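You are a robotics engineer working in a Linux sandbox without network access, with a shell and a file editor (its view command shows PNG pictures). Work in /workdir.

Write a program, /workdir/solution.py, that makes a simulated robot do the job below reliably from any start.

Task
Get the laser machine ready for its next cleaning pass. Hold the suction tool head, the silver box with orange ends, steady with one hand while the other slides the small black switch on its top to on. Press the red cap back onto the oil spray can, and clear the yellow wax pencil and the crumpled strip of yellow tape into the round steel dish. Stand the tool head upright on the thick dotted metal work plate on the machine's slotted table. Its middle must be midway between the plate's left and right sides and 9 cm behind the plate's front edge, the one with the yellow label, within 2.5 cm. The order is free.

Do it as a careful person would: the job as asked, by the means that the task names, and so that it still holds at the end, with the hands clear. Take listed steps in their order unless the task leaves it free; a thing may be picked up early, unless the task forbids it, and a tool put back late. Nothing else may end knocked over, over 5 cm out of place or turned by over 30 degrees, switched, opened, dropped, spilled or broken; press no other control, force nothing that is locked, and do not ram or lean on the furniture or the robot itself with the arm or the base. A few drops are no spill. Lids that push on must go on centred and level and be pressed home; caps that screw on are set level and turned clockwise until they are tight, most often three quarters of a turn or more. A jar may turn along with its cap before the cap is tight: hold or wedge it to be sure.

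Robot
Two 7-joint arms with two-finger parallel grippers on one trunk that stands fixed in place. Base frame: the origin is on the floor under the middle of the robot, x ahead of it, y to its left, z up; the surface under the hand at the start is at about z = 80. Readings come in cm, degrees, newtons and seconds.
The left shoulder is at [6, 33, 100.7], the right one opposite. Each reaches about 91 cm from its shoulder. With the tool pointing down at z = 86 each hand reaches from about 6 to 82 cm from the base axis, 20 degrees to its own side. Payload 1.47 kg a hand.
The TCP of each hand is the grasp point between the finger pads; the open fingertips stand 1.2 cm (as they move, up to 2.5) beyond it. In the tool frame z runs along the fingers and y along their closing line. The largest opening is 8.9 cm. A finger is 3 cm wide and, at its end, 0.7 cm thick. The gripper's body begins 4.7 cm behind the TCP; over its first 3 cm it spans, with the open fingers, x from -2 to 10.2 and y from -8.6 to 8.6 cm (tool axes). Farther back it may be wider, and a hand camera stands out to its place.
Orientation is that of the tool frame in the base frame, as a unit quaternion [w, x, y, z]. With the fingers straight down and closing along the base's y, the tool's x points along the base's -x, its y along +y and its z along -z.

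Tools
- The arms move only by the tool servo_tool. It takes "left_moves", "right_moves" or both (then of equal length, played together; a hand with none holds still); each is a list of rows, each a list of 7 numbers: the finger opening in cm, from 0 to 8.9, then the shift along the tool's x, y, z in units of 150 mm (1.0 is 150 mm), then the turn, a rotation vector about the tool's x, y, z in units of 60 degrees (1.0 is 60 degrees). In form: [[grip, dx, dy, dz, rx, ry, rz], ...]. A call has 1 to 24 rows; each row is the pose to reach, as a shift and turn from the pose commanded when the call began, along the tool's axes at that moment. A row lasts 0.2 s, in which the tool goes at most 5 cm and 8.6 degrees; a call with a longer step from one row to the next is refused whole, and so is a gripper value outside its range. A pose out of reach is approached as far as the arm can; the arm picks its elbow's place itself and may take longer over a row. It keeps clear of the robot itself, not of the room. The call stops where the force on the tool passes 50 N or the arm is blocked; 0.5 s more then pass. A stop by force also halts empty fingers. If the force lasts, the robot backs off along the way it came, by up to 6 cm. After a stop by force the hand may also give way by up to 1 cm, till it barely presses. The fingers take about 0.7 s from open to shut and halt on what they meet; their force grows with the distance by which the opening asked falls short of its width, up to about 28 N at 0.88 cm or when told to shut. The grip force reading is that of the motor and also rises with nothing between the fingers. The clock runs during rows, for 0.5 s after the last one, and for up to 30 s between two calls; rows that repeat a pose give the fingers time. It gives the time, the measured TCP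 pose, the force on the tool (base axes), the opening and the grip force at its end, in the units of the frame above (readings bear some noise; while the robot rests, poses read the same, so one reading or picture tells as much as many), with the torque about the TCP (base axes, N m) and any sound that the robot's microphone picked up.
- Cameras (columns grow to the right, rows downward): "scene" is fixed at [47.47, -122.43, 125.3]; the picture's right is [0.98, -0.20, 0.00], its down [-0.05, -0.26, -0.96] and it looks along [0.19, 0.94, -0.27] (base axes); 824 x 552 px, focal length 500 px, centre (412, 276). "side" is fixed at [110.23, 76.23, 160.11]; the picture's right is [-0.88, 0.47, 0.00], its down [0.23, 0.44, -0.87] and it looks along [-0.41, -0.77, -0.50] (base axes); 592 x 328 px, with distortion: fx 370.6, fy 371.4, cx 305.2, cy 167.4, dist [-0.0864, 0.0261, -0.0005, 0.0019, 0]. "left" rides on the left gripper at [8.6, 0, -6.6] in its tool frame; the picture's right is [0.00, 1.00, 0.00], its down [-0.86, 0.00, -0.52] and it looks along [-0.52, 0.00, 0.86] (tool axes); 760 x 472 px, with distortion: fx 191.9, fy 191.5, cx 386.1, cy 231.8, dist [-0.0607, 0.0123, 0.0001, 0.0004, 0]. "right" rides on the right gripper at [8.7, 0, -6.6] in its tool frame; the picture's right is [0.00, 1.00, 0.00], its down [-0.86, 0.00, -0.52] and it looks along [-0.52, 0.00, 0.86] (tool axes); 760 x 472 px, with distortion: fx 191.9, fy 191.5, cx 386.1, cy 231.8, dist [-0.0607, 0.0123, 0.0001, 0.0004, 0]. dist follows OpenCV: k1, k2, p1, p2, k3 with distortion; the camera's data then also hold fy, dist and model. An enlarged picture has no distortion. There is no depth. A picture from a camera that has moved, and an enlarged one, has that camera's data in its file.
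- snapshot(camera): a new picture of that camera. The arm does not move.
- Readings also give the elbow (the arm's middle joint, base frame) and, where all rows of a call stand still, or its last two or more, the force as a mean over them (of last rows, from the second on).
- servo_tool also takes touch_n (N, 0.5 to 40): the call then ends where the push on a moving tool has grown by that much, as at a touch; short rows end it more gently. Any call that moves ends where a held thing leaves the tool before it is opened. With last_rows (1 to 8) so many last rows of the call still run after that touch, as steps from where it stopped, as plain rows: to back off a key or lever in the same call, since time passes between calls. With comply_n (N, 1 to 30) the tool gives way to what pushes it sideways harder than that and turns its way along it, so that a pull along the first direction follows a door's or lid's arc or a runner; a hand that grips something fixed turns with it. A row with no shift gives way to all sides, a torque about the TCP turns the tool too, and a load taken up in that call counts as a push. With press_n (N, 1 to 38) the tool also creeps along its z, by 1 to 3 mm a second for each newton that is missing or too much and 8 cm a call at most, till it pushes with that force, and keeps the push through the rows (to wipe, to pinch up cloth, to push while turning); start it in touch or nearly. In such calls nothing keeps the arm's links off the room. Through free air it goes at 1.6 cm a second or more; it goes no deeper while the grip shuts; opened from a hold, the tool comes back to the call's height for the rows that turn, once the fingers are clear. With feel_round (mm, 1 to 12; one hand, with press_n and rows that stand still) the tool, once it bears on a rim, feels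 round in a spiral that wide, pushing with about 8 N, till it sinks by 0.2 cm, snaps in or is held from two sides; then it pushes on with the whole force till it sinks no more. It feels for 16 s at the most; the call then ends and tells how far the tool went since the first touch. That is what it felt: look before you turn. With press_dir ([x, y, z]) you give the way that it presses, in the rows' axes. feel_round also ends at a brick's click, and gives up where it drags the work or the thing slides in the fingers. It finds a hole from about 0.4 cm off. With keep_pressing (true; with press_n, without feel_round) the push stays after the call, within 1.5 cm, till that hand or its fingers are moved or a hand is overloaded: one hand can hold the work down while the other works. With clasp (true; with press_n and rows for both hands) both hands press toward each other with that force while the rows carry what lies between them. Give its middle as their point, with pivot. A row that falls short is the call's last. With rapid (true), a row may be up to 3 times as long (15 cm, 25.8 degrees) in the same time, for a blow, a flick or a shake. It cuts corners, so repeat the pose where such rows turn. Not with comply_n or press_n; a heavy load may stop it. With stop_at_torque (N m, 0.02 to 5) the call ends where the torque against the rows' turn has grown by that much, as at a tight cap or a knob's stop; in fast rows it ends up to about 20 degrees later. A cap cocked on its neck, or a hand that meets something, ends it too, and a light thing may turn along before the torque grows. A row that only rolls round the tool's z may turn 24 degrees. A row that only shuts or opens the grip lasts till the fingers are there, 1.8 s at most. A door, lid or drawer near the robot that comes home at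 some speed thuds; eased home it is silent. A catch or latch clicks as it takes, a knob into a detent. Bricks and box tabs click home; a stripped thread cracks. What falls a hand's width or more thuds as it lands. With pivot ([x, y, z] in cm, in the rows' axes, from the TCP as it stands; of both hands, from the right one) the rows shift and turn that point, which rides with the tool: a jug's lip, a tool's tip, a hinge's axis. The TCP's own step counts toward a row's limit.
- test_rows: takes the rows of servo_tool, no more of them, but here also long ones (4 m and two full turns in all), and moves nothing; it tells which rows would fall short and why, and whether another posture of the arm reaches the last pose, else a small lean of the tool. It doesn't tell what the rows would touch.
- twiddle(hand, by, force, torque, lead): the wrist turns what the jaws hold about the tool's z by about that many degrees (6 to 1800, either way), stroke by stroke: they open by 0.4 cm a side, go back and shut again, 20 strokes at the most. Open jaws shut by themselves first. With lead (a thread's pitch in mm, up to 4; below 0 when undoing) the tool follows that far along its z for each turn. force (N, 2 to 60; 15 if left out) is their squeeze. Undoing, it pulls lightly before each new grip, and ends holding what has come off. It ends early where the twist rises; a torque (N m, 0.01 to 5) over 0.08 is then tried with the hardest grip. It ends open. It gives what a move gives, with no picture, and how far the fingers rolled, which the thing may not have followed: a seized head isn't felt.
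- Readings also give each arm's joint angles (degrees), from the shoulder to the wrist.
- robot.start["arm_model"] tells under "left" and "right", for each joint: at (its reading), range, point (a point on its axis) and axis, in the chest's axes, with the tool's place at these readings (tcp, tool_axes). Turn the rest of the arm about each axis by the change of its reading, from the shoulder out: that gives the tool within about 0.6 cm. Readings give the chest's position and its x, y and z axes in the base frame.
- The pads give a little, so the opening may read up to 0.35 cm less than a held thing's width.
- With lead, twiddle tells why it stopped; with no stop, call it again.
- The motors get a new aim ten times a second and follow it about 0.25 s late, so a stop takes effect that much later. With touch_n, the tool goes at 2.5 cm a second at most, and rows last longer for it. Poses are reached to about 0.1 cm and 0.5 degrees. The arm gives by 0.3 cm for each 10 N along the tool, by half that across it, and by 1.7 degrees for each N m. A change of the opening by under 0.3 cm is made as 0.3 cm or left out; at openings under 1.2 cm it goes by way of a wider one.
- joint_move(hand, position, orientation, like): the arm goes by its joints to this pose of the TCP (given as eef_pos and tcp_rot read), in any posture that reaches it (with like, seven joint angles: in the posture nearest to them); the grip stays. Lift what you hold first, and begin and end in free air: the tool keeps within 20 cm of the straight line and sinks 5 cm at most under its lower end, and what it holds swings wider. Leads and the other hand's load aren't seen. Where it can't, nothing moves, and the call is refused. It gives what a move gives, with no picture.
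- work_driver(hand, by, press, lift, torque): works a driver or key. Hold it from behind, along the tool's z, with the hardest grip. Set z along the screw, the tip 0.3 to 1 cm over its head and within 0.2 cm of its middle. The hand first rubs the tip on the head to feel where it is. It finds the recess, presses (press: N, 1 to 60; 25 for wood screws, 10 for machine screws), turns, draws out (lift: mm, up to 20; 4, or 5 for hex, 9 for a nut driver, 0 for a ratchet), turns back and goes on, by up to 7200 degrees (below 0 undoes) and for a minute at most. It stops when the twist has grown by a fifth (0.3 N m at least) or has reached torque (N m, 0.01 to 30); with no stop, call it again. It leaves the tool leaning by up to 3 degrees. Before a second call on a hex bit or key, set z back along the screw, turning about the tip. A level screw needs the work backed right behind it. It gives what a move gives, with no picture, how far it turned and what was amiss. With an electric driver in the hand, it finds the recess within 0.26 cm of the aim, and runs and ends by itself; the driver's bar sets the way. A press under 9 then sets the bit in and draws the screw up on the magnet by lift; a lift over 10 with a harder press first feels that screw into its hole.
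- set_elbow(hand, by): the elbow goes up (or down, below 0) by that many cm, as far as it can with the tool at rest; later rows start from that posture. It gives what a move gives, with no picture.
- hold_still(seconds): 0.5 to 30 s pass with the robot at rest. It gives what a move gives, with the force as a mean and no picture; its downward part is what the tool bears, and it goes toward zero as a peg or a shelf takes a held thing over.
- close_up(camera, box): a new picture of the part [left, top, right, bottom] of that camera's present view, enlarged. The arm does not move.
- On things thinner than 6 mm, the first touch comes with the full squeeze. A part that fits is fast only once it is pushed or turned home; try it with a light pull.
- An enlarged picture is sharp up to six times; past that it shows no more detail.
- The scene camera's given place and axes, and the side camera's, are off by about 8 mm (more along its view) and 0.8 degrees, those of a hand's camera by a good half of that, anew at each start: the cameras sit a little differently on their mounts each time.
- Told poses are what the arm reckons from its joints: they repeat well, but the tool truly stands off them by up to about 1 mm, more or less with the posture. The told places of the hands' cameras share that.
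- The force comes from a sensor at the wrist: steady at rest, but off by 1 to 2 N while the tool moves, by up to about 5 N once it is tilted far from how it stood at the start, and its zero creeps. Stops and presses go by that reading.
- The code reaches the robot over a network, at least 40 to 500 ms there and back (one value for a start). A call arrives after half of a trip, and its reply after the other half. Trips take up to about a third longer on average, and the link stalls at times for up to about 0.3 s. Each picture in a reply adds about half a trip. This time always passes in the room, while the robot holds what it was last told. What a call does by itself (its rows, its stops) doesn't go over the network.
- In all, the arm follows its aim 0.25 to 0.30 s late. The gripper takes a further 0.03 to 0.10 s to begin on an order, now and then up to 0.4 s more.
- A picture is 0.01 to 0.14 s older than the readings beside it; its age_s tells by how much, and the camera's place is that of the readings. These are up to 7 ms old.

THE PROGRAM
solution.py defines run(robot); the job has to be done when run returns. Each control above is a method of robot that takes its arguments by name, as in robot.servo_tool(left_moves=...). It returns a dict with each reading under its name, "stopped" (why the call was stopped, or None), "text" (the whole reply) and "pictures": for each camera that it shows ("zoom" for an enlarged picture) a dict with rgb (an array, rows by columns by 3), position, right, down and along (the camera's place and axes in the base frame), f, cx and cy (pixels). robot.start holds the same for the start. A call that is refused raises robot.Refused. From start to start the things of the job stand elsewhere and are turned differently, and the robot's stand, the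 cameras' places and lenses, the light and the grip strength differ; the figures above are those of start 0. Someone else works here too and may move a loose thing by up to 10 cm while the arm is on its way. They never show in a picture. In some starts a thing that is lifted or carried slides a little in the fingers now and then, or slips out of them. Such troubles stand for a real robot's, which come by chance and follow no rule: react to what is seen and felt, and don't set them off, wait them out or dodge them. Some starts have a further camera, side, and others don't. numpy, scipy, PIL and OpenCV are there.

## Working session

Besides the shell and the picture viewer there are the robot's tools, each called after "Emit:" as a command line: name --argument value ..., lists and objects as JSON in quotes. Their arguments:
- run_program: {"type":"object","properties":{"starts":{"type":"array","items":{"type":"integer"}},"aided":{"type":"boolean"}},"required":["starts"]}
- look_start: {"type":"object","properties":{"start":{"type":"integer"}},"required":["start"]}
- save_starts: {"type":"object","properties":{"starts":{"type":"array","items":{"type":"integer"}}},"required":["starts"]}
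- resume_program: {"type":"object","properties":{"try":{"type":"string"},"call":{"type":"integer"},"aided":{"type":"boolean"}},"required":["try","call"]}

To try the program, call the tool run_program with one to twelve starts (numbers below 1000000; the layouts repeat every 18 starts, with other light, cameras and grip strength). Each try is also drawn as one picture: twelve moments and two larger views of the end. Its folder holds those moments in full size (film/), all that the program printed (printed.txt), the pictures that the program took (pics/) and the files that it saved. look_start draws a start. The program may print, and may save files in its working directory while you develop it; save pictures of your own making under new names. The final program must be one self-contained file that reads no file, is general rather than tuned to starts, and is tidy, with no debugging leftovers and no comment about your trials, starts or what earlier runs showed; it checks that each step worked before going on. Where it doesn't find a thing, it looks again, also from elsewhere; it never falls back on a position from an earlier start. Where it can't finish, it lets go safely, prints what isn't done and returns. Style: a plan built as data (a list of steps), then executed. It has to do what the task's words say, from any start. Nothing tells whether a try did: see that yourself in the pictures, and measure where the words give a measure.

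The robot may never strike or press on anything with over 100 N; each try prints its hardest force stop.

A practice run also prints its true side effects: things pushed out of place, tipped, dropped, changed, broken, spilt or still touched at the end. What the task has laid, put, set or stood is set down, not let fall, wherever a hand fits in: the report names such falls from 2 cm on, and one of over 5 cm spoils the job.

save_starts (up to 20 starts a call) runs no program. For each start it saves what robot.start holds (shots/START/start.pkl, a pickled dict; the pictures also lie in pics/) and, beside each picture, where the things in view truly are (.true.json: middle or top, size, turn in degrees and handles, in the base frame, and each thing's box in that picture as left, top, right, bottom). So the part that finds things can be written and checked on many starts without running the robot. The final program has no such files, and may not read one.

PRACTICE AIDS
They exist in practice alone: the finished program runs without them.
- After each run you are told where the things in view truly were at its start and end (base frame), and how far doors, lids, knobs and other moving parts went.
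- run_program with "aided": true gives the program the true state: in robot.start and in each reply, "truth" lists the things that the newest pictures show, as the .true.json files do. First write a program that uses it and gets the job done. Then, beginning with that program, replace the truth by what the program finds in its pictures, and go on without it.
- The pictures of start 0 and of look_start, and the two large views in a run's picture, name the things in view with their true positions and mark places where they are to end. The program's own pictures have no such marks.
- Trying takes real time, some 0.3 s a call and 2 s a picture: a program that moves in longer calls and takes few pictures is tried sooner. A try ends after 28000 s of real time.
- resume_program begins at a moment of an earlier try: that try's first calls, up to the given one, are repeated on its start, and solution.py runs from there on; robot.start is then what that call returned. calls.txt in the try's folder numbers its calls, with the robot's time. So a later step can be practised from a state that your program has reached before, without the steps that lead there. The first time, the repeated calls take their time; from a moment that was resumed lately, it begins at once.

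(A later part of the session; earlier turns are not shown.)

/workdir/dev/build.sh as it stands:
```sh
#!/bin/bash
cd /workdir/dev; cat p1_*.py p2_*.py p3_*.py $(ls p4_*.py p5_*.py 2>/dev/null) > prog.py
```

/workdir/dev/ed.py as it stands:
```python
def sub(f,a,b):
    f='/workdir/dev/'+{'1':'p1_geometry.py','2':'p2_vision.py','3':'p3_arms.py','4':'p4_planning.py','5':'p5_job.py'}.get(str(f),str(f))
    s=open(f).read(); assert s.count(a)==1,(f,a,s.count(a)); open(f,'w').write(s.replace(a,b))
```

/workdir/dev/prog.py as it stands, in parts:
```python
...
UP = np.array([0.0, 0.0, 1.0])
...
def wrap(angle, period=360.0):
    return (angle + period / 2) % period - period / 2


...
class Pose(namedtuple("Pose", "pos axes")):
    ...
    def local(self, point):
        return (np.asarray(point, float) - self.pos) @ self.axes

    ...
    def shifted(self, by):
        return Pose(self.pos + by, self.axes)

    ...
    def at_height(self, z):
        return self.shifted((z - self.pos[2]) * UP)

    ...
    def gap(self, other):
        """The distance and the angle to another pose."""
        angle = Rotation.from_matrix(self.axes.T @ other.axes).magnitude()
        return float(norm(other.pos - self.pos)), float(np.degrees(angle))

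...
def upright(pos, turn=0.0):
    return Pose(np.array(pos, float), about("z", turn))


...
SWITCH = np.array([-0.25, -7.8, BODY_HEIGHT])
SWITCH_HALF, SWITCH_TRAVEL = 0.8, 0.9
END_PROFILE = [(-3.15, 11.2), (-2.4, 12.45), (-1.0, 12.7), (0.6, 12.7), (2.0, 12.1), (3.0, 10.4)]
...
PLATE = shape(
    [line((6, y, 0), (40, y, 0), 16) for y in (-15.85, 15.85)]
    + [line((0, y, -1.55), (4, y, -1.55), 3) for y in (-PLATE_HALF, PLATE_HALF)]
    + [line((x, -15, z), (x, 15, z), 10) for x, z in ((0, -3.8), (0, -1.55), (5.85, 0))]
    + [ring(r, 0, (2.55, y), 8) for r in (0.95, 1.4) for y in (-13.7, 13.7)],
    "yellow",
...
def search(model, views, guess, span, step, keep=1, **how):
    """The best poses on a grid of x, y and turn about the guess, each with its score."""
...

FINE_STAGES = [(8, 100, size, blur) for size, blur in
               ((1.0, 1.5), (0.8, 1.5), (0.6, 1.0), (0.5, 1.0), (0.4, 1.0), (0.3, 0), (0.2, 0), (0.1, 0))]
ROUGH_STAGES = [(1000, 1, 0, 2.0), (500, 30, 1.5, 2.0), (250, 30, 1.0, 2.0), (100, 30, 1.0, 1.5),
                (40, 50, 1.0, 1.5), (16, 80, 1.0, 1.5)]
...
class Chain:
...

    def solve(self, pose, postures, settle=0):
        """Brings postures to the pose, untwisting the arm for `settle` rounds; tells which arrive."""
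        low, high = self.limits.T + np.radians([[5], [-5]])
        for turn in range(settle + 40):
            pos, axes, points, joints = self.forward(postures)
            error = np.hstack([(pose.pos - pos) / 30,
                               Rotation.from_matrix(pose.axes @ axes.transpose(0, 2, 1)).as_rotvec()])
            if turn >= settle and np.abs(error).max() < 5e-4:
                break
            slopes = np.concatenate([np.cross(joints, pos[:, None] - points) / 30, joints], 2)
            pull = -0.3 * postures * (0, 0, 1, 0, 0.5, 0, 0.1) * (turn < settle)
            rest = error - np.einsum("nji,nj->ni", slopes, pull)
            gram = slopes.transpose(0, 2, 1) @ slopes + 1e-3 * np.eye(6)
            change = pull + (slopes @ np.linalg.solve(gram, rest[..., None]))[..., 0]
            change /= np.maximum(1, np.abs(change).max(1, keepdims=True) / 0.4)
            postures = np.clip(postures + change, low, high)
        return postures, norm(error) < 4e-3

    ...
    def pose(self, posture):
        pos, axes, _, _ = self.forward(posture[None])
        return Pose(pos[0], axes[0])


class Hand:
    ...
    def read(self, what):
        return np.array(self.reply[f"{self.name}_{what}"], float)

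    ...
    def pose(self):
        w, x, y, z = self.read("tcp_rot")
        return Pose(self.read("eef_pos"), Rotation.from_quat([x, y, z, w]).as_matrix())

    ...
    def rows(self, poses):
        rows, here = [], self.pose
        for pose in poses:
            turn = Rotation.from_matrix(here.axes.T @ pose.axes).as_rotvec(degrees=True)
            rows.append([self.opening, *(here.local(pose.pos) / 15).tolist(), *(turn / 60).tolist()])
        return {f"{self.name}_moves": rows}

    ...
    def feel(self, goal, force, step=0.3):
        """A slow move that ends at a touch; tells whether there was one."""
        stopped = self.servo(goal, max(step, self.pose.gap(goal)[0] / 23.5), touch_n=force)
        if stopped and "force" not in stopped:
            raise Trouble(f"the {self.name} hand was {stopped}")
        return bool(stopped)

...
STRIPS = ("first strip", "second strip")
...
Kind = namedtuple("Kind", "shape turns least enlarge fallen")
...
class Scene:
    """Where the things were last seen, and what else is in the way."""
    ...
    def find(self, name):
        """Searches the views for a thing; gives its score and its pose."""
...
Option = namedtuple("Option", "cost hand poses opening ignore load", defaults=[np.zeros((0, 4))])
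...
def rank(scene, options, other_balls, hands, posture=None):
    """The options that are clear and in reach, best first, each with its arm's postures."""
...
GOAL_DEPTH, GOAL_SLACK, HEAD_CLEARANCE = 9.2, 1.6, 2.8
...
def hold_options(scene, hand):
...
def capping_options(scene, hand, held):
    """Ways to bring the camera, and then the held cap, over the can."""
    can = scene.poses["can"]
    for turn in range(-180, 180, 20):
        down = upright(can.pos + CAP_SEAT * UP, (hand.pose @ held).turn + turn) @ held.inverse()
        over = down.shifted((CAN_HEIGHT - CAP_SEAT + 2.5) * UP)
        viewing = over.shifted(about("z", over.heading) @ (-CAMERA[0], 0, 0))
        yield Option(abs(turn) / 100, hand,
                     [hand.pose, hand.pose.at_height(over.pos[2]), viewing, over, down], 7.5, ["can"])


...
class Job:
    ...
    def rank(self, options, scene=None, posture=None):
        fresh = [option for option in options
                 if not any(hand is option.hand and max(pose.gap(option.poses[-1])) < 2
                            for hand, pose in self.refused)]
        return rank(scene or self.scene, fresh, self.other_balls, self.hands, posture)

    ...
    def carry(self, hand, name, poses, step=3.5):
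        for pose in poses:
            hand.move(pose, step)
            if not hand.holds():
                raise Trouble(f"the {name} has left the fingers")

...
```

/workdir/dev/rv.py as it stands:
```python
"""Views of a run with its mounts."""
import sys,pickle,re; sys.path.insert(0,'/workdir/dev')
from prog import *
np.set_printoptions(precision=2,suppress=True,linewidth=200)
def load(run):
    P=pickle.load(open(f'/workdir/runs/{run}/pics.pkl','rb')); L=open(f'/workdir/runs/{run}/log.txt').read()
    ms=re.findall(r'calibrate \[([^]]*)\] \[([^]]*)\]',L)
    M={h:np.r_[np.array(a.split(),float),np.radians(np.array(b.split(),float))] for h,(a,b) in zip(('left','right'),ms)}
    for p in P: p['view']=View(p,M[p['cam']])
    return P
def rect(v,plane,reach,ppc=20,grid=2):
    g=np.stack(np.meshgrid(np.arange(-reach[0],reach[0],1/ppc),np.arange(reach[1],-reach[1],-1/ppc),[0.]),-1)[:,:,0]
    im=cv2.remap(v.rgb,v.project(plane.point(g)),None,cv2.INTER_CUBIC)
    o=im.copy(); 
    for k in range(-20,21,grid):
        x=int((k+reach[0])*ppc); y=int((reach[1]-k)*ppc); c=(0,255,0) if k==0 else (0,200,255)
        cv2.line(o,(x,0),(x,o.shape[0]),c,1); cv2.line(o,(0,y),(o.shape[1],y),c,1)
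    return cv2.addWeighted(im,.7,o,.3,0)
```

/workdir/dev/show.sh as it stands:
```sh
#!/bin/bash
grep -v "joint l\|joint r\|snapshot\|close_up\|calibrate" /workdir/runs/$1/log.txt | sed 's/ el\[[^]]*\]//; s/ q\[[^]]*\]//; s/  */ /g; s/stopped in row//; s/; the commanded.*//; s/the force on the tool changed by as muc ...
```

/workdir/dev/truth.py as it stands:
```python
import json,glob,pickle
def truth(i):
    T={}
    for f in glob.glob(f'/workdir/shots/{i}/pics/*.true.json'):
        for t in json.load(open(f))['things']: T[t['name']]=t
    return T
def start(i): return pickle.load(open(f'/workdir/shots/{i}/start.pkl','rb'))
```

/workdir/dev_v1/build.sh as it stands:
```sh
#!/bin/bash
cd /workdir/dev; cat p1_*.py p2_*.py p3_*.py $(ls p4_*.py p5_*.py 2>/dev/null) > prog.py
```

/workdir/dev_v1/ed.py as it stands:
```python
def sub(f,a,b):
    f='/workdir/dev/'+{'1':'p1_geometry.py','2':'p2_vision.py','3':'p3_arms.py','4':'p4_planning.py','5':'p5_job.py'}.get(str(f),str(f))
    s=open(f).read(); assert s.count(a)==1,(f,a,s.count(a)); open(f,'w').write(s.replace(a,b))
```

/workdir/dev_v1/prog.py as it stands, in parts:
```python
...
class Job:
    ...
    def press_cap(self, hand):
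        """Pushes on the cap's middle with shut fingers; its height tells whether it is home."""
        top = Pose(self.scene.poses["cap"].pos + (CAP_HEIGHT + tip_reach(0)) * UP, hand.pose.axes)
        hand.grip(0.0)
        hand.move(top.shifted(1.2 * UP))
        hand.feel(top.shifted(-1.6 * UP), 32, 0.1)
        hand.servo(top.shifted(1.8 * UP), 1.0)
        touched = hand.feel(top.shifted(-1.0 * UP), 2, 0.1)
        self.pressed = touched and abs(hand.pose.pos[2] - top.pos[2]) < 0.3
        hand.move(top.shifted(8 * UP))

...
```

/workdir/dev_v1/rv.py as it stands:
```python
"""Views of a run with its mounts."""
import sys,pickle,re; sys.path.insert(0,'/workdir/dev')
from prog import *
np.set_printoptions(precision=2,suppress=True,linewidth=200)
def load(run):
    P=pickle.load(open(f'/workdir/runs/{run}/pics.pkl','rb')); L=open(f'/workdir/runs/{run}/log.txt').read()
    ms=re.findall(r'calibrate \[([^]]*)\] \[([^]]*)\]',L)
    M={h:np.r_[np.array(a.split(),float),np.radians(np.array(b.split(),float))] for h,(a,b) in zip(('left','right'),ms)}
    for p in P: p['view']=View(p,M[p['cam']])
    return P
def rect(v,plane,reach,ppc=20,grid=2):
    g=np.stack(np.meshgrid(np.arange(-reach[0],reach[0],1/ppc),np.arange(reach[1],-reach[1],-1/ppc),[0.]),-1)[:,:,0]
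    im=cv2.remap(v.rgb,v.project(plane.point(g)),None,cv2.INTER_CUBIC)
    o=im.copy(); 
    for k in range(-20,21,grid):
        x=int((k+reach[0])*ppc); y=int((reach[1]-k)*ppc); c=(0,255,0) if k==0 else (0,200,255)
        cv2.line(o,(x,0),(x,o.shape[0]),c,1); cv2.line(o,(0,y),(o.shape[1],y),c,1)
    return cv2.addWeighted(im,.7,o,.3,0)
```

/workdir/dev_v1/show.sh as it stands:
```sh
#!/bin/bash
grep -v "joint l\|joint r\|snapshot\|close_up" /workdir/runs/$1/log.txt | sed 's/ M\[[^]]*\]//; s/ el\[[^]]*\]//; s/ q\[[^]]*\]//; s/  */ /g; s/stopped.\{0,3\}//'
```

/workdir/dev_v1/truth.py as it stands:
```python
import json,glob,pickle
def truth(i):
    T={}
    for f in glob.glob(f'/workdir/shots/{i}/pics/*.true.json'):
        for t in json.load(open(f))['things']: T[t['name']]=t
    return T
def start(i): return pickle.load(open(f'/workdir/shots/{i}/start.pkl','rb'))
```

Emit:
resume_program --try "029_start5" --call 193 --aided true

```text
start 5: the program ran to its end; ended at 544 s after 80 calls; force stops 0; side effects: none; picture: runs/031_start5/film.png
truly, at the start (base frame, cm): suction tool head middle [60.5, -41.4, 89.7], turned -90.0 degrees; tool head switch middle [60.3, -49.2, 92.8], slid to 0.0 (shut 0.0, open 0.9); penetrating oil can middle [38.9, 18.1, 88.1], turned 50.0 degrees; wax pencil middle [17.6, -26.9, 80.4], turned -179.0 degrees; steel parts dish middle [33.3, -8.0, 82.1], turned -97.0 degrees; crumpled tape middle [42.7, -40.0, 80.2], turned 33.0 degrees; metal work plate middle [98.6, -28.2, 92.0], turned -90.0 degrees; lid middle [27.0, 17.2, 82.3], turned -90.0 degrees; sooty test piece middle [51.5, 2.2, 80.4], turned -102.0 degrees; chuck key middle [52.8, -67.5, 80.7], turned -65.0 degrees; rusty test piece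 middle [55.0, 10.2, 80.4], turned -82.0 degrees
truly, at the end (base frame, cm): suction tool head middle [84.8, -31.6, 103.5], turned -92.0 degrees; tool head switch middle [84.3, -39.4, 106.6], slid to 0.0 (shut 0.0, open 0.9); penetrating oil can middle [38.9, 18.1, 88.1], turned 50.0 degrees; wax pencil middle [17.6, -26.9, 80.4], turned -179.0 degrees; steel parts dish middle [33.3, -8.0, 82.1], turned -97.0 degrees; crumpled tape middle [42.7, -40.0, 80.2], turned 33.0 degrees; metal work plate middle [98.6, -28.2, 92.0], turned -90.0 degrees; start key middle [47.8, 55.0, 88.1], slid to -0.0 (shut 0.0, open 0.4); stop key middle [47.8, 48.5, 88.1], slid to -0.0 (shut 0.0, open 0.4); head left key middle [52.4, 56.4, 88.1], slid to -0.0 (shut 0.0, open 0.4); head right key middle [52.4, 52.1, 88.1], slid to -0.0 (shut 0.0, open 0.4); table out key middle [52.4, 47.8, 88.1], slid to -0.0 (shut 0.0, open 0.4); park key middle [47.8, 38.5, 88.1], slid to -0.0 (shut 0.0, open 0.4); table in key middle [52.4, 43.5, 88.1], slid to -0.0 (shut 0.0, open 0.4); head down key middle [52.4, 39.2, 88.1], slid to -0.0 (shut 0.0, open 0.4)
truly, parts that move: tool head switch slides from 0 (shut) to 9 (open) mm: 0 at the start, 0 to 0 on the way, 0 at the end; load key slides from 0 (shut) to 4 (open) mm: -0 at the start, -0 to -0 on the way, -0 at the end; chuck turn key slides from 0 (shut) to 4 (open) mm: -0 at the start, -0 to -0 on the way, -0 at the end; head up key slides from 0 (shut) to 4 (open) mm: -0 at the start, -0 to -0 on the way, -0 at the end; power dial turns from 0 (shut) to 120 (open) degrees: 60 at the start, 60 to 60 on the way, 60 at the end; park key slides from 0 (shut) to 4 (open) mm: -0 at the start, -0 to -0 on the way, -0 at the end; emergency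 stop slides from 0 (shut) to 7 (open) mm: 0 at the start, 0 to 0 on the way, 0 at the end; head down key slides from 0 (shut) to 4 (open) mm: -0 at the start, -0 to -0 on the way, -0 at the end
All done.
```

Emit:
resume_program --try "029_start7" --call 170 --aided true

```text
start 7: the program ran to its end; ended at 474 s after 83 calls; force stops 0; side effects: none; picture: runs/032_start7/film.png
truly, at the start (base frame, cm): suction tool head middle [53.9, -21.0, 89.7], turned -90.0 degrees; tool head switch middle [53.7, -28.8, 92.8], slid to 0.0 (shut 0.0, open 0.9); penetrating oil can middle [20.0, 31.6, 88.1], turned -121.0 degrees; wax pencil middle [18.3, -12.4, 80.4], turned -178.0 degrees; steel parts dish middle [35.3, 4.0, 82.1], turned 136.0 degrees; crumpled tape middle [25.0, -32.7, 80.2], turned -74.0 degrees; metal work plate middle [98.6, -13.2, 92.0], turned -90.0 degrees; lid middle [27.0, 22.3, 82.3], turned -90.0 degrees; sooty test piece middle [51.5, 7.3, 80.4], turned -102.0 degrees
truly, at the end (base frame, cm): suction tool head middle [85.0, -16.2, 103.5], turned -89.0 degrees; tool head switch middle [84.8, -24.0, 106.6], slid to 0.0 (shut 0.0, open 0.9); penetrating oil can middle [20.0, 31.6, 88.1], turned -121.0 degrees; wax pencil middle [18.3, -12.4, 80.4], turned -178.0 degrees; steel parts dish middle [35.3, 4.0, 82.1], turned 136.0 degrees; crumpled tape middle [25.0, -32.7, 80.2], turned -74.0 degrees; metal work plate middle [98.6, -13.2, 92.0], turned -90.0 degrees; park key middle [47.8, 53.5, 88.1], slid to -0.0 (shut 0.0, open 0.4); stop key middle [47.8, 63.5, 88.1], slid to -0.0 (shut 0.0, open 0.4); load key middle [47.8, 47.0, 88.1], slid to -0.0 (shut 0.0, open 0.4); start key middle [47.8,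 70.0, 88.1], slid to -0.0 (shut 0.0, open 0.4); table in key middle [52.4, 58.5, 88.1], slid to -0.0 (shut 0.0, open 0.4); head down key middle [52.4, 54.2, 88.1], slid to -0.0 (shut 0.0, open 0.4); table out key middle [52.4, 62.8, 88.1], slid to -0.0 (shut 0.0, open 0.4); head up key middle [52.4, 49.9, 88.1], slid to -0.0 (shut 0.0, open 0.4); head right key middle [52.4, 67.1, 88.1], slid to -0.0 (shut 0.0, open 0.4)
truly, parts that move: tool head switch slides from 0 (shut) to 9 (open) mm: 0 at the start, 0 to 0 on the way, 0 at the end; park key slides from 0 (shut) to 4 (open) mm: -0 at the start, -0 to -0 on the way, -0 at the end; stop key slides from 0 (shut) to 4 (open) mm: -0 at the start, -0 to -0 on the way, -0 at the end; load key slides from 0 (shut) to 4 (open) mm: -0 at the start, -0 to -0 on the way, -0 at the end; start key slides from 0 (shut) to 4 (open) mm: -0 at the start, -0 to -0 on the way, -0 at the end; table in key slides from 0 (shut) to 4 (open) mm: -0 at the start, -0 to -0 on the way, -0 at the end; head down key slides from 0 (shut) to 4 (open) mm: -0 at the start, -0 to -0 on the way, -0 at the end; table out key slides from 0 (shut) to 4 (open) mm: -0 at the start, -0 to -0 on the way, -0 at the end
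Trying to stand the tool head on the work plate: the head has moved
All done.
```

```bash
cd /workdir; bash dev/show.sh 030_start7 | grep "plate\|begin\|TRUTH\|zoom" | cut -c1-200; grep calibrate runs/030_start7/log.txt runs/029_start7/log.txt | head -6; echo; grep -H "find plate" runs/0[2-3]*/log.txt | awk '{print $1,$5,$6,$7,$8,$9,$10,$11}' | sed 's/runs.//; s/.log.txt//' | column -c 200
```

```text
 > locate plate n10 0.14 [ 75.43 -19.07 94. ] -1.5
 > find plate 0.14 [ 75.43 -19.07 94. ] -1.5
 > begin left of 8 lean 30 [ 67. 4. 112.] [ 71. 2. 109.] [ 73. 1. 103.] [75. -1. 97.] [73. -2. 99.] [ 72. -3. 101.] [ 71. -4. 102.] [ 69. -6. 104.] [ 69. -6. 106.] [ 58. -6. 106.] [58. -6. 97.] [ 52. 
 TRUTH head [58.6, -12.1, 89.7] yaw -87.0 tilt 0
 > polish head zoom 1.22 [ 58.77 -12.13 80. ] 5.3
 > begin right of 8 lean 55 [ 49. -7. 111.] [ 49. -7. 107.] [ 53. -7. 102.] [58. -7. 97.] [ 58. -7. 113.] [ 85. -14. 113.] [ 85. -14. 111.] [ 75. -13. 118.] hd -1
 > polish head zoom 1.09 [ 58.42 -12.14 80. ] 2.7
 > polish head zoom 1.07 [ 58.48 -12.13 80. ] 3.2
 > polish head zoom 0.90 [ 58.48 -12.13 80. ] 3.2
 TRUTH head [85.2, -19.3, 103.5] yaw -91.0 tilt 0
 > polish head zoom 1.30 [ 85. -19.39 94. ] -0.7
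runs/030_start7/log.txt:   > calibrate [0.1  0.07 0.89] [-0.5   0.82  0.11] n286
runs/030_start7/log.txt:   > calibrate [-0.16  0.02  0.17] [ 0.12 -0.29  0.15] n434
runs/029_start7/log.txt:   > calibrate [0.01 0.11 0.97] [-0.42  0.91  0.13] n567
runs/029_start7/log.txt:   > calibrate [-0.17  0.02  0.1 ] [ 0.15 -0.25  0.07] n505
runs/029_start7/log.txt:   > calibrate [-0.03  0.03  0.78] [-0.54  0.92  0.12] n362
runs/029_start7/log.txt:   > calibrate [-0.2   0.03  0.1 ] [ 0.15 -0.26  0.07] n428
bash: column: command not found
```

```bash
cd /workdir; python - <<'E'
import glob,re,sys
sys.path.insert(0,'dev')
from truth import *
import numpy as np
out=[]
for f in sorted(glob.glob('runs/*/log.txt')):
    m=re.search(r'find plate ([\d.-]+) \[([^]]*)\] ([\d.-]+)',open(f).read())
    if not m: continue
    s=int(re.search(r'start(\d+)',f)[1])
    try: T=truth(s)
    except Exception: T=truth(s%18)
    c=np.array(T['metal work plate']['centre'][:2])+(-23.15,-2.8)
    e=np.array(m[2].split(),float)[:2]-c
    out.append(f"{f[5:-8]} {m[1]} e{e.round(1)} t{m[3]}")
print(' | '.join(out))
E
```

```text
014_start13 0.74 e[0.1 0.2] t-2.8 | 014_start14 1.36 e[ 0.1 -0.1] t0.0 | 014_start15 0.86 e[ 0.1 -0.1] t0.3 | 018_start6 1.03 e[-0.1  0.1] t-2.8 | 019_start6 1.14 e[-0.2 -0.2] t0.4 | 020_start6 1.14 e[-0.1 -0.2] t0.3 | 021_start16 0.68 e[-0.1  0.1] t-2.8 | 021_start17 1.07 e[-0.1  0. ] t0.0 | 021_start18 0.79 e[-0.3  0.1] t0.1 | 021_start19 0.77 e[-0.   0.2] t-2.8 | 021_start20 0.72 e[-0.   0.1] t-2.8 | 021_start21 1.08 e[ 0.1 -0.2] t-0.3 | 021_start22 0.73 e[-0.1 -0. ] t-2.8 | 021_start23 0.88 e[-0.  -0.1] t0.0 | 023_start25 1.19 e[-0.1 -0.1] t-0.1 | 023_start27 1.30 e[-0.  -0.2] t0.0 | 024_start25 1.17 e[-0.  -0.1] t0.0 | 024_start26 1.29 e[ 0.1 -0.1] t0.0 | 025_start13 0.74 e[0.  0.2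] t-2.8 | 025_start14 1.36 e[ 0.1 -0.1] t0.0 | 025_start29 0.94 e[0.1 0. ] t0.4 | 025_start3 1.11 e[-0.   0.2] t-0.1 | 025_start9 1.30 e[-0.  -0.2] t0.0 | 026_start3 1.08 e[ 0.1 -0.1] t0.0 | 027_start0 0.80 e[-0.2 -0.1] t0.1 | 027_start10 1.20 e[-0.2 -0.2] t0.0 | 028_start30 0.73 e[-0.3  0. ] t0.4 | 028_start31 0.72 e[-0.1  0.3] t-2.8 | 028_start32 1.33 e[ 0.1 -0.2] t0.0 | 028_start33 0.89 e[0.2 0. ] t0.1 | 028_start34 0.68 e[0.  0.2] t-2.8 | 028_start35 1.03 e[-0.  0.] t0.0 | 029_start0 0.79 e[-0.1  0. ] t-0.3 | 029_start1 0.77 e[-0.1 -0.2] t0.3 | 029_start10 1.21 e[-0.2 -0.2] t-0.1 | 029_start11 0.86 e[-0.   0.1] t-2.8 | 029_start2 0.73 e[0.  0.4] t-2.8 | 029_start5 0.70 e[-0.2  0.2] t-2.8 | 029_start7 1.20 e[-0.  -0.1] t0.1 | 029_start8 1.30 e[-0.3 -0.1] t-0.3 | 030_start7 0.14 e[-0.  -3.1] t-1.5 | 031_start5 0.30 e[-0.1 -0.1] t-2.8 | 032_start7 1.24 e[-0.1 -0.1] t0.1
```

```bash
cd /workdir; python - <<'E'
import sys; sys.path.insert(0,'dev')
from ed import sub
sub(2,'''    for size, blur in ((step, 1.0), (step / 3, 0.0), (step / 9, 0.0)):
        span = (3 * size, 3 * size, 12 * size * turns)
        (score, guess), = search(model, views, guess, span, (size, 4 * size), blur=blur)
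    return score, guess
''','''    for size, blur in ((step, 1.0), (step / 3, 0.0), (step / 9, 0.0)):
        span = (3 * size, 3 * size, 12 * size * turns)
        for _ in range(5):
            last = guess
            (score, guess), = search(model, views, last, span, (size, 4 * size), blur=blur)
            if last.gap(guess)[1] < 10 * size:
                break
    return score, guess
''')
sub(4,'''Kind(PLATE, 16, 0.4, True, None)''','''Kind(PLATE, 16, 1.2, False, None)''')
E
bash dev/build.sh; python - <<'E'
import sys,time; sys.path.insert(0,'dev')
from rv import *
from truth import *
for r in ['028_start30','028_start31','028_start34','029_start2','029_start5','029_start11','025_start13','031_start5','030_start7','029_start0']:
    P=load(r); n=12 if r[:3] not in('030','031') else 10
    views=[p['view'] for p in P[:10]]
    sc=Scene(); sc.views=views; t=time.time(); s,p=sc.find('plate'); k=int(r.split('start')[1])
    c=np.array(truth(k%18)['metal work plate']['centre'][:2])+(-23.15,-2.8)
    print(r,round(s,2),p.pos[:2]-c,round(p.turn,1),round(time.time()-t,1))
E
```

```text
028_start30 0.73 [-0.22  0.03] 0.4 1.5
028_start31 0.76 [-0.12 -0.07] 0.4 1.9
028_start34 0.78 [ 0.02 -0.03] 0.1 1.8
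029_start2 0.76 [-0.05  0.03] 0.3 2.4
029_start5 0.87 [-0.22  0.  ] 0.3 1.5
029_start11 0.9 [-0.05 -0.1 ] 0.3 2.7
025_start13 0.73 [-0.05 -0.03] 0.1 2.4
031_start5 0.42 [-0.22 -0.17] 0.4 1.6
030_start7 0.27 [-0.18 -0.13] 0.0 1.5
029_start0 0.76 [-0.18 -0.03] 0.0 2.5
```

```bash
cd /workdir; awk 'length>100{print FILENAME":"FNR": "length": "$0}' dev/p[1-5]_*.py; python - <<'E'
import re,ast,collections
src=open('/workdir/dev/prog.py').read()
t=ast.parse(src)
names=set()
for n in ast.walk(t):
    if isinstance(n,(ast.FunctionDef,ast.ClassDef)): names.add(n.name)
    if isinstance(n,ast.Name) and isinstance(n.ctx,ast.Store): names.add(n.id)
    if isinstance(n,ast.alias): names.add(n.name)
    if isinstance(n,ast.Attribute) and isinstance(n.ctx,ast.Store): names.add(n.attr)
for n in sorted(names):
    if len(re.findall(r'\b'+re.escape(n)+r'\b',src))<2: print('unused',n)
E
python -m pyflakes dev/prog.py 2>&1 | head; ls start0/pics; python - <<'E'
import json,glob
for f in glob.glob('/workdir/shots/0/pics/*scene*.true.json')+glob.glob('/workdir/start0/pics/*.json')[:1]:
    d=json.load(open(f)); print(f, [ (t if 'plate' in str(t.get('name')) or 'place' in str(t) else '') for t in (d if isinstance(d,list) else d.get('things',[]))][:40])
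E
```

```text
dev/p2_vision.py:326: 106:                ((1.0, 1.5), (0.8, 1.5), (0.6, 1.0), (0.5, 1.0), (0.4, 1.0), (0.3, 0), (0.2, 0), (0.1, 0))]
dev/p3_arms.py:63: 102:         """Brings postures to the pose, untwisting the arm for `settle` rounds; tells which arrive."""
dev/p3_arms.py:68: 102:                                Rotation.from_matrix(pose.axes @ axes.transpose(0, 2, 1)).as_rotvec()])
dev/p3_arms.py:85: 104:             postures, arrived = self.solve(path[0], np.radians(scatter + (aim, 0, 0, 90, 0, 70, 0)), 25)
dev/p3_arms.py:172: 101:             rows.append([self.opening, *(here.local(pose.pos) / 15).tolist(), *(turn / 60).tolist()])
dev/p4_planning.py:329: 101:         yield Option(hand.pose.gap(down)[1] / 150 + height / 10 + alongside, hand, [*way, down], 2.5,
dev/p4_planning.py:341: 102:                      [hand.pose, hand.pose.at_height(over.pos[2]), viewing, over, down], 7.5, ["can"])
dev/p5_job.py:198: 102:         """Lifts the head till it hangs free, and turns it about its long axis till it is straight."""
dev/p5_job.py:222: 102:         self.carry(hand, "head", [pose.shifted(error) for pose in way[:-1]], 3.5 if standing else 1.2)
dev/p5_job.py:253: 102:         return [(option, track) for option, track in self.rank(hold_options(scene, holder), scene)[:4]
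dev/p5_job.py:299: 102:             return plate @ upright((GOAL_DEPTH, 0, 0), 180 * (abs(wrap(head.turn - plate.turn)) > 90))
dev/p5_job.py:400: 103:         """Pushes on the cap's middle with shut fingers; a snap and its height tell that it is home."""
dev/p5_job.py:407: 101:         home = hand.feel(top.shifted(-1.0 * UP), 2, 0.1) and abs(hand.pose.pos[2] - top.pos[2]) < 0.3
unused SWITCH_HALF
unused __matmul__
unused numpy
python3.13: No module named pyflakes
000_left.json
000_left.png
000_right.json
000_right.png
000_scene.json
000_scene.png
000_side.json
000_side.png
/workdir/shots/0/pics/000_scene.true.json ['', '', '', '', '', '', {'name': 'metal work plate', 'centre': [103.6, -28.2, 92.0], 'size': [38.3, 46.3, 4.0], 'yaw': -90.0, 'tilt': 0, 'foot_top_z': [90.0, 94.0], 'handles': [[105.2, -9.6, 90.9]], 'box': [461, 262, 748, 342]}]
/workdir/start0/pics/000_left.json []
```

View /workdir/start0/pics/000_scene.png

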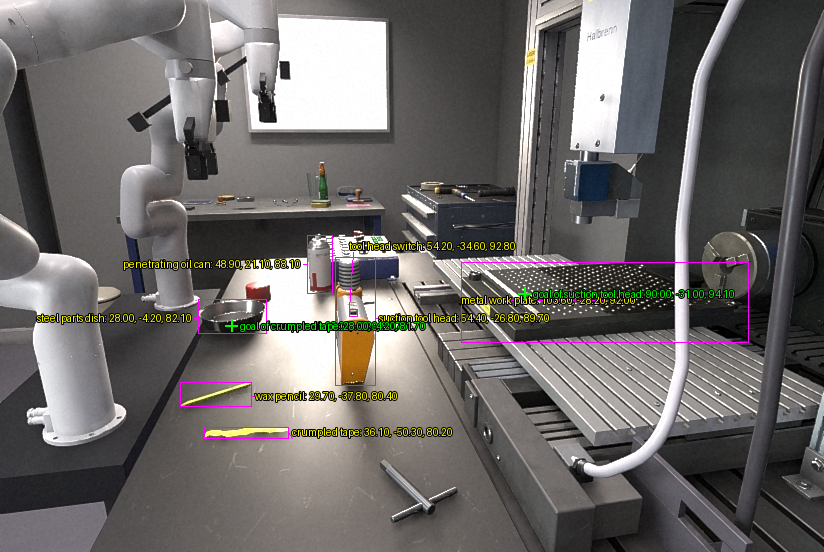

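```bash
cd /workdir; python - <<'E'
import sys; sys.path.insert(0,'dev')
from ed import sub
sub(2,'''FINE_STAGES = [(8, 100, size, blur) for size, blur in
               ((1.0, 1.5), (0.8, 1.5), (0.6, 1.0), (0.5, 1.0), (0.4, 1.0), (0.3, 0), (0.2, 0), (0.1, 0))]
''','''FINE_STAGES = [(8, 100, 1.0, 1.5), (8, 100, 0.8, 1.5), (8, 100, 0.6, 1.0), (8, 100, 0.5, 1.0),
               (8, 100, 0.4, 1.0), (8, 100, 0.3, 0.0), (8, 100, 0.2, 0.0), (8, 100, 0.1, 0.0)]
''')
sub(2,'SWITCH_HALF, SWITCH_TRAVEL = 0.8, 0.9','SWITCH_TRAVEL = 0.9')
sub(3,'''    def solve(self, pose, postures, settle=0):
        """Brings postures to the pose, untwisting the arm for `settle` rounds; tells which arrive."""''','''    def solve(self, pose, postures, easing):
        """Brings postures to the pose, untwisting them for some rounds; tells which arrive."""''')
sub(3,'range(settle + 40)','range(easing + 40)')
sub(3,'turn >= settle','turn >= easing')
sub(3,'(turn < settle)','(turn < easing)')
sub(3,'''            error = np.hstack([(pose.pos - pos) / 30,
                               Rotation.from_matrix(pose.axes @ axes.transpose(0, 2, 1)).as_rotvec()])
''','''            twist = Rotation.from_matrix(pose.axes @ axes.transpose(0, 2, 1)).as_rotvec()
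            error = np.hstack([(pose.pos - pos) / 30, twist])
''')
sub(3,'''            postures, arrived = self.solve(path[0], np.radians(scatter + (aim, 0, 0, 90, 0, 70, 0)), 25)
''','''            seeds = np.radians(scatter + (aim, 0, 0, 90, 0, 70, 0))
            postures, arrived = self.solve(path[0], seeds, 25)
''')
sub(3,'''            rows.append([self.opening, *(here.local(pose.pos) / 15).tolist(), *(turn / 60).tolist()])''','''            rows.append(np.r_[self.opening, here.local(pose.pos) / 15, turn / 60].tolist())''')
sub(4,'''        yield Option(hand.pose.gap(down)[1] / 150 + height / 10 + alongside, hand, [*way, down], 2.5,
                     ["dish", *STRIPS], load)''','''        yield Option(hand.pose.gap(down)[1] / 150 + height / 10 + alongside, hand,
                     [*way, down], 2.5, ["dish", *STRIPS], load)''')
sub(4,'''        yield Option(abs(turn) / 100, hand,
                     [hand.pose, hand.pose.at_height(over.pos[2]), viewing, over, down], 7.5, ["can"])''','''        poses = [hand.pose, hand.pose.at_height(over.pos[2]), viewing, over, down]
        yield Option(abs(turn) / 100, hand, poses, 7.5, ["can"])''')
sub(5,'''"""Lifts the head till it hangs free, and turns it about its long axis till it is straight."""''','''"""Lifts the head till it hangs free, and turns it about this axis till it is straight."""''')
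sub(5,'''        self.carry(hand, "head", [pose.shifted(error) for pose in way[:-1]], 3.5 if standing else 1.2)
''','''        rise = [pose.shifted(error) for pose in way[:-1]]
        self.carry(hand, "head", rise, 3.5 if standing else 1.2)
''')
sub(5,'''        return [(option, track) for option, track in self.rank(hold_options(scene, holder), scene)[:4]
''','''        ways = self.rank(hold_options(scene, holder), scene)[:4]
        return [(option, track) for option, track in ways
''')
sub(5,'''            return plate @ upright((GOAL_DEPTH, 0, 0), 180 * (abs(wrap(head.turn - plate.turn)) > 90))
''','''            reverse = abs(wrap(head.turn - plate.turn)) > 90
            return plate @ upright((GOAL_DEPTH, 0, 0), 180 * reverse)
''')
sub(5,'''"""Pushes on the cap's middle with shut fingers; a snap and its height tell that it is home."""''','''"""Pushes on the cap with shut fingers; a snap and its height tell that it is home."""''')
sub(5,'''        home = hand.feel(top.shifted(-1.0 * UP), 2, 0.1) and abs(hand.pose.pos[2] - top.pos[2]) < 0.3
''','''        touched = hand.feel(top.shifted(-1.0 * UP), 2, 0.1)
        home = touched and abs(hand.pose.pos[2] - top.pos[2]) < 0.3
''')
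E
bash dev/build.sh; awk 'length>100' dev/prog.py; cp dev/prog.py solution.py; cp dev/prog.py solution_v033.py; python -c "import solution"
```

```text
(no output)
```

Emit:
run_program --starts '[36,37,38,39,40,41]'

```text
start 36: the program ran to its end; ended at 282 s after 169 calls; force stops 0; side effects: none; picture: runs/033_start36/film.png
truly, at the start (base frame, cm): suction tool head middle [54.4, -26.8, 89.7], turned -90.0 degrees; tool head switch middle [54.2, -34.6, 92.8], slid to 0.0 (shut 0.0, open 0.9); penetrating oil can middle [48.9, 21.1, 88.1], turned 148.0 degrees; wax pencil middle [29.7, -37.8, 80.4], turned 118.0 degrees; steel parts dish middle [28.0, -4.2, 82.1], turned -8.0 degrees; crumpled tape middle [36.1, -50.3, 80.2], turned 176.0 degrees; metal work plate middle [103.6, -28.2, 92.0], turned -90.0 degrees; lid middle [32.0, 14.2, 82.3], turned -90.0 degrees; sooty test piece middle [56.5, -0.8, 80.4], turned -102.0 degrees; load key middle [52.8, 32.0, 88.1], slid to -0.0 (shut 0.0, open 0.4); rusty test piece middle [60.0, 7.2, 80.4], turned -82.0 degrees
truly, at the end (base frame, cm): suction tool head middle [89.9, -31.1, 103.5], turned -90.0 degrees; tool head switch middle [89.7, -39.8, 106.6], slid to 0.9 (shut 0.0, open 0.9); penetrating oil can middle [49.0, 21.0, 88.1], turned 148.0 degrees; wax pencil middle [28.1, -4.0, 81.8], turned 110.0 degrees; steel parts dish middle [27.9, -4.2, 82.1], turned -8.0 degrees; crumpled tape middle [27.9, -4.2, 82.3], turned 160.0 degrees; metal work plate middle [103.6, -28.2, 92.0], turned -90.0 degrees; start key middle [52.8, 55.0, 88.1], slid to -0.0 (shut 0.0, open 0.4); stop key middle [52.8, 48.5, 88.1], slid to -0.0 (shut 0.0, open 0.4); head left key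 middle [57.4, 56.4, 88.1], slid to -0.0 (shut 0.0, open 0.4)
truly, parts that move: tool head switch slides from 0 (shut) to 9 (open) mm: 0 at the start, 0 to 9 on the way, 9 at the end; load key slides from 0 (shut) to 4 (open) mm: -0 at the start, -0 to -0 on the way, -0 at the end; chuck turn key slides from 0 (shut) to 4 (open) mm: -0 at the start, -0 to -0 on the way, -0 at the end; head up key slides from 0 (shut) to 4 (open) mm: -0 at the start, -0 to -0 on the way, -0 at the end; park key slides from 0 (shut) to 4 (open) mm: -0 at the start, -0 to -0 on the way, -0 at the end; power dial turns from 0 (shut) to 120 (open) degrees: 60 at the start, 60 to 60 on the way, 60 at the end; head down key slides from 0 (shut) to 4 (open) mm: -0 at the start, -0 to -0 on the way, -0 at the end; emergency stop slides from 0 (shut) to 7 (open) mm: 0 at the start, 0 to 0 on the way, 0 at the end
All done.

start 37: the program ran to its end; ended at 254 s after 169 calls; force stops 0; side effects: none; picture: runs/033_start37/film.png
truly, at the start (base frame, cm): suction tool head middle [49.4, -16.5, 89.7], turned -90.0 degrees; tool head switch middle [49.2, -24.3, 92.8], slid to 0.0 (shut 0.0, open 0.9); penetrating oil can middle [36.2, 28.0, 88.1], turned -139.0 degrees; wax pencil middle [36.6, -29.4, 80.4], turned -99.0 degrees; steel parts dish middle [31.8, -7.9, 82.1], turned 115.0 degrees; crumpled tape middle [42.8, -55.2, 80.2], turned 62.0 degrees; metal work plate middle [103.6, -23.2, 92.0], turned -90.0 degrees; lid middle [32.0, 18.3, 82.3], turned -90.0 degrees; sooty test piece middle [56.5, 3.3, 80.4], turned -102.0 degrees; rusty test piece middle [60.0, 11.3, 80.4], turned -82.0 degrees; load key middle [52.8, 37.0, 88.1], slid to -0.0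 (shut 0.0, open 0.4); chuck turn key middle [57.4, 35.6, 88.1], slid to -0.0 (shut 0.0, open 0.4)
truly, at the end (base frame, cm): suction tool head middle [90.5, -26.1, 103.5], turned -89.0 degrees; tool head switch middle [90.4, -34.8, 106.6], slid to 0.9 (shut 0.0, open 0.9); penetrating oil can middle [36.2, 28.0, 88.1], turned -139.0 degrees; wax pencil middle [31.7, -7.9, 81.8], turned -90.0 degrees; steel parts dish middle [31.8, -7.9, 82.1], turned 115.0 degrees; crumpled tape middle [31.9, -8.1, 82.3], turned 60.0 degrees; metal work plate middle [103.6, -23.2, 92.0], turned -90.0 degrees; lid middle [36.2, 28.0, 95.3], turned -90.0 degrees; park key middle [52.8, 43.5, 88.1], slid to -0.0 (shut 0.0, open 0.4)
truly, parts that move: tool head switch slides from 0 (shut) to 9 (open) mm: 0 at the start, 0 to 9 on the way, 9 at the end; load key slides from 0 (shut) to 4 (open) mm: -0 at the start, -0 to -0 on the way, -0 at the end; chuck turn key slides from 0 (shut) to 4 (open) mm: -0 at the start, -0 to -0 on the way, -0 at the end; head up key slides from 0 (shut) to 4 (open) mm: -0 at the start, -0 to -0 on the way, -0 at the end; power dial turns from 0 (shut) to 120 (open) degrees: 60 at the start, 60 to 60 on the way, 60 at the end; park key slides from 0 (shut) to 4 (open) mm: -0 at the start, -0 to -0 on the way, -0 at the end; head down key slides from 0 (shut) to 4 (open) mm: -0 at the start, -0 to -0 on the way, -0 at the end; emergency stop slides from 0 (shut) to 7 (open) mm: 0 at the start, 0 to 0 on the way, 0 at the end
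All done.

start 38: the program ran to its end; ended at 355 s after 224 calls; force stops 0; side effects: none; picture: runs/033_start38/film.png
truly, at the start (base frame, cm): suction tool head middle [55.0, -6.9, 89.7], turned -90.0 degrees; tool head switch middle [54.7, -14.7, 92.8], slid to 0.0 (shut 0.0, open 0.9); penetrating oil can middle [42.0, 22.4, 88.1], turned -178.0 degrees; wax pencil middle [38.8, -7.9, 80.4], turned 89.0 degrees; steel parts dish middle [32.7, 7.7, 82.1], turned 24.0 degrees; crumpled tape middle [26.9, -39.1, 80.2], turned 42.0 degrees; metal work plate middle [103.7, -28.2, 92.0], turned -90.0 degrees
truly, at the end (base frame, cm): suction tool head middle [90.0, -31.0, 103.5], turned -93.0 degrees; tool head switch middle [89.3, -39.7, 106.6], slid to 0.9 (shut 0.0, open 0.9); penetrating oil can middle [42.0, 22.4, 88.1], turned -178.0 degrees; wax pencil middle [32.7, 7.7, 81.8], turned 90.0 degrees; steel parts dish middle [32.7, 7.7, 82.1], turned 24.0 degrees; crumpled tape middle [32.8, 7.6, 82.3], turned 99.0 degrees; metal work plate middle [103.6, -28.2, 92.0], turned -90.0 degrees; start key middle [52.8, 55.0, 88.1], slid to -0.0 (shut 0.0, open 0.4); stop key middle [52.8, 48.5, 88.1], slid to -0.0 (shut 0.0, open 0.4); head left key middle [57.4, 56.4, 88.1], slid to -0.0 (shut 0.0, open 0.4)
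truly, parts that move: tool head switch slides from 0 (shut) to 9 (open) mm: 0 at the start, 0 to 9 on the way, 9 at the end; load key slides from 0 (shut) to 4 (open) mm: -0 at the start, -0 to -0 on the way, -0 at the end; chuck turn key slides from 0 (shut) to 4 (open) mm: -0 at the start, -0 to -0 on the way, -0 at the end; head up key slides from 0 (shut) to 4 (open) mm: -0 at the start, -0 to -0 on the way, -0 at the end; park key slides from 0 (shut) to 4 (open) mm: -0 at the start, -0 to -0 on the way, -0 at the end; power dial turns from 0 (shut) to 120 (open) degrees: 60 at the start, 60 to 60 on the way, 60 at the end; head down key slides from 0 (shut) to 4 (open) mm: -0 at the start, -0 to -0 on the way, -0 at the end; emergency stop slides from 0 (shut) to 7 (open) mm: 0 at the start, 0 to 0 on the way, 0 at the end
Trying to stand the tool head on the work plate: the right hand did not arrive: stopped in row 5 (right hand): the held thing left the tool; the commanded pose is now the measured one
All done.

start 39: the program ran to its end; ended at 268 s after 172 calls; force stops 0; side effects: none; picture: runs/033_start39/film.png
truly, at the start (base frame, cm): suction tool head middle [62.3, 2.6, 89.7], turned -90.0 degrees; tool head switch middle [62.0, -5.2, 92.8], slid to 0.0 (shut 0.0, open 0.9); penetrating oil can middle [37.6, 30.9, 88.1], turned -113.0 degrees; wax pencil middle [40.8, -10.5, 80.4], turned 160.0 degrees; steel parts dish middle [37.1, 6.0, 82.1], turned -157.0 degrees; crumpled tape middle [18.1, -20.6, 80.2], turned -85.0 degrees; metal work plate middle [98.7, -23.2, 92.0], turned -90.0 degrees; load key middle [47.8, 37.0, 88.1], slid to -0.0 (shut 0.0, open 0.4); chuck turn key middle [52.4, 35.6, 88.1],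 slid to -0.0 (shut 0.0, open 0.4); lid middle [27.0, 32.5, 82.3], turned -90.0 degrees; sooty test piece middle [51.5, 17.5, 80.4], turned -102.0 degrees; head up key middle [52.4, 39.9, 88.1], slid to -0.0 (shut 0.0, open 0.4)
truly, at the end (base frame, cm): suction tool head middle [85.1, -26.2, 103.5], turned -90.0 degrees; tool head switch middle [84.8, -34.9, 106.6], slid to 0.9 (shut 0.0, open 0.9); penetrating oil can middle [37.6, 30.9, 88.1], turned -113.0 degrees; wax pencil middle [37.1, 6.1, 81.8], turned 150.0 degrees; steel parts dish middle [37.1, 6.0, 82.1], turned -157.0 degrees; crumpled tape middle [37.2, 6.0, 82.3], turned -78.0 degrees; metal work plate middle [98.6, -23.2, 92.0], turned -90.0 degrees; lid middle [37.6, 30.9, 95.3], turned -90.0 degrees; stop key middle [47.8, 53.5, 88.1], slid to -0.0 (shut 0.0, open 0.4); park key middle [47.8, 43.5, 88.1], slid to -0.0 (shut 0.0, open 0.4); head right key middle [52.4, 57.1, 88.1], slid to -0.0 (shut 0.0, open 0.4); head left key middle [52.4, 61.4, 88.1], slid to -0.0 (shut 0.0, open 0.4); table out key middle [52.4, 52.8, 88.1], slid to -0.0 (shut 0.0, open 0.4); table in key middle [52.4, 48.5, 88.1], slid to -0.0 (shut 0.0, open 0.4); load key middle [47.8, 37.0, 88.1], slid to -0.0 (shut 0.0, open 0.4); head down key middle [52.4, 44.2, 88.1], slid to -0.0 (shut 0.0, open 0.4)
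truly, parts that move: tool head switch slides from 0 (shut) to 9 (open) mm: 0 at the start, 0 to 9 on the way, 9 at the end; load key slides from 0 (shut) to 4 (open) mm: -0 at the start, -0 to -0 on the way, -0 at the end; chuck turn key slides from 0 (shut) to 4 (open) mm: -0 at the start, -0 to -0 on the way, -0 at the end; head up key slides from 0 (shut) to 4 (open) mm: -0 at the start, -0 to -0 on the way, -0 at the end; power dial turns from 0 (shut) to 120 (open) degrees: 60 at the start, 60 to 60 on the way, 60 at the end; emergency stop slides from 0 (shut) to 7 (open) mm: 0 at the start, 0 to 0 on the way, 0 at the end; park key slides from 0 (shut) to 4 (open) mm: -0 at the start, -0 to -0 on the way, -0 at the end; head down key slides from 0 (shut) to 4 (open) mm: -0 at the start, -0 to -0 on the way, -0 at the end
All done.

start 40: the program ran to its end; ended at 330 s after 169 calls; force stops 0; side effects: none; picture: runs/033_start40/film.png
truly, at the start (base frame, cm): suction tool head middle [48.8, -22.1, 89.7], turned -90.0 degrees; tool head switch middle [48.6, -29.9, 92.8], slid to 0.0 (shut 0.0, open 0.9); penetrating oil can middle [47.4, 9.1, 88.1], turned -165.0 degrees; wax pencil middle [32.7, -17.0, 80.4], turned 93.0 degrees; steel parts dish middle [29.7, 2.8, 82.1], turned 109.0 degrees; crumpled tape middle [34.4, -43.3, 80.2], turned 70.0 degrees; metal work plate middle [103.6, -23.2, 92.0], turned -90.0 degrees; lid middle [32.0, 18.0, 82.3], turned -90.0 degrees; sooty test piece middle [56.5, 3.0, 80.4], turned -102.0 degrees; rusty test piece middle [60.0, 11.0, 80.4], turned -82.0 degrees
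truly, at the end (base frame, cm): suction tool head middle [89.8, -26.1, 103.5], turned -90.0 degrees; tool head switch middle [89.6, -34.8, 106.6], slid to 0.9 (shut 0.0, open 0.9); penetrating oil can middle [47.4, 9.1, 88.1], turned -165.0 degrees; wax pencil middle [29.6, 2.8, 81.8], turned 90.0 degrees; steel parts dish middle [29.7, 2.8, 82.1], turned 109.0 degrees; crumpled tape middle [29.9, 2.5, 82.4], turned 61.0 degrees; metal work plate middle [103.6, -23.2, 92.0], turned -90.0 degrees; head right key middle [57.4, 57.1, 88.1], slid to -0.0 (shut 0.0, open 0.4)
truly, parts that move: tool head switch slides from 0 (shut) to 9 (open) mm: 0 at the start, 0 to 9 on the way, 9 at the end; load key slides from 0 (shut) to 4 (open) mm: -0 at the start, -0 to -0 on the way, -0 at the end; chuck turn key slides from 0 (shut) to 4 (open) mm: -0 at the start, -0 to -0 on the way, -0 at the end; head up key slides from 0 (shut) to 4 (open) mm: -0 at the start, -0 to -0 on the way, -0 at the end; power dial turns from 0 (shut) to 120 (open) degrees: 60 at the start, 60 to 60 on the way, 60 at the end; park key slides from 0 (shut) to 4 (open) mm: -0 at the start, -0 to -0 on the way, -0 at the end; head down key slides from 0 (shut) to 4 (open) mm: -0 at the start, -0 to -0 on the way, -0 at the end; emergency stop slides from 0 (shut) to 7 (open) mm: 0 at the start, 0 to 0 on the way, 0 at the end
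All done.

start 41: the program ran to its end; ended at 268 s after 172 calls; force stops 0; side effects: none; picture: runs/033_start41/film.png
truly, at the start (base frame, cm): suction tool head middle [60.5, -41.4, 89.7], turned -90.0 degrees; tool head switch middle [60.3, -49.2, 92.8], slid to 0.0 (shut 0.0, open 0.9); penetrating oil can middle [38.9, 18.1, 88.1], turned 50.0 degrees; wax pencil middle [17.6, -26.9, 80.4], turned -179.0 degrees; steel parts dish middle [33.3, -8.0, 82.1], turned -97.0 degrees; crumpled tape middle [42.7, -40.0, 80.2], turned 33.0 degrees; metal work plate middle [98.6, -28.2, 92.0], turned -90.0 degrees; lid middle [27.0, 17.2, 82.3], turned -90.0 degrees
truly, at the end (base frame, cm): suction tool head middle [84.9, -30.9, 103.5], turned -90.0 degrees; tool head switch middle [84.6, -39.6, 106.6], slid to 0.9 (shut 0.0, open 0.9); penetrating oil can middle [39.0, 18.1, 88.1], turned 50.0 degrees; wax pencil middle [33.2, -8.1, 81.8], turned -170.0 degrees; steel parts dish middle [33.3, -8.0, 82.1], turned -97.0 degrees; crumpled tape middle [33.1, -8.0, 82.3], turned 42.0 degrees; metal work plate middle [98.6, -28.2, 92.0], turned -90.0 degrees; start key middle [47.8, 55.0, 88.1], slid to -0.0 (shut 0.0, open 0.4); stop key middle [47.8, 48.5, 88.1], slid to -0.0 (shut 0.0, open 0.4); head left key middle [52.4, 56.4, 88.1], slid to -0.0 (shut 0.0, open 0.4); head right key middle [52.4, 52.1, 88.1], slid to -0.0 (shut 0.0, open 0.4); park key middle [47.8, 38.5, 88.1], slid to -0.0 (shut 0.0, open 0.4); table out key middle [52.4, 47.8, 88.1], slid to -0.0 (shut 0.0, open 0.4); table in key middle [52.4, 43.5, 88.1], slid to -0.0 (shut 0.0, open 0.4); head down key middle [52.4, 39.2, 88.1], slid to -0.0 (shut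 0.0, open 0.4)
truly, parts that move: tool head switch slides from 0 (shut) to 9 (open) mm: 0 at the start, 0 to 9 on the way, 9 at the end; load key slides from 0 (shut) to 4 (open) mm: -0 at the start, -0 to -0 on the way, -0 at the end; chuck turn key slides from 0 (shut) to 4 (open) mm: -0 at the start, -0 to -0 on the way, -0 at the end; head up key slides from 0 (shut) to 4 (open) mm: -0 at the start, -0 to -0 on the way, -0 at the end; power dial turns from 0 (shut) to 120 (open) degrees: 60 at the start, 60 to 60 on the way, 60 at the end; park key slides from 0 (shut) to 4 (open) mm: -0 at the start, -0 to -0 on the way, -0 at the end; emergency stop slides from 0 (shut) to 7 (open) mm: 0 at the start, 0 to 0 on the way, 0 at the end; head down key slides from 0 (shut) to 4 (open) mm: -0 at the start, -0 to -0 on the way, -0 at the end
All done.
```

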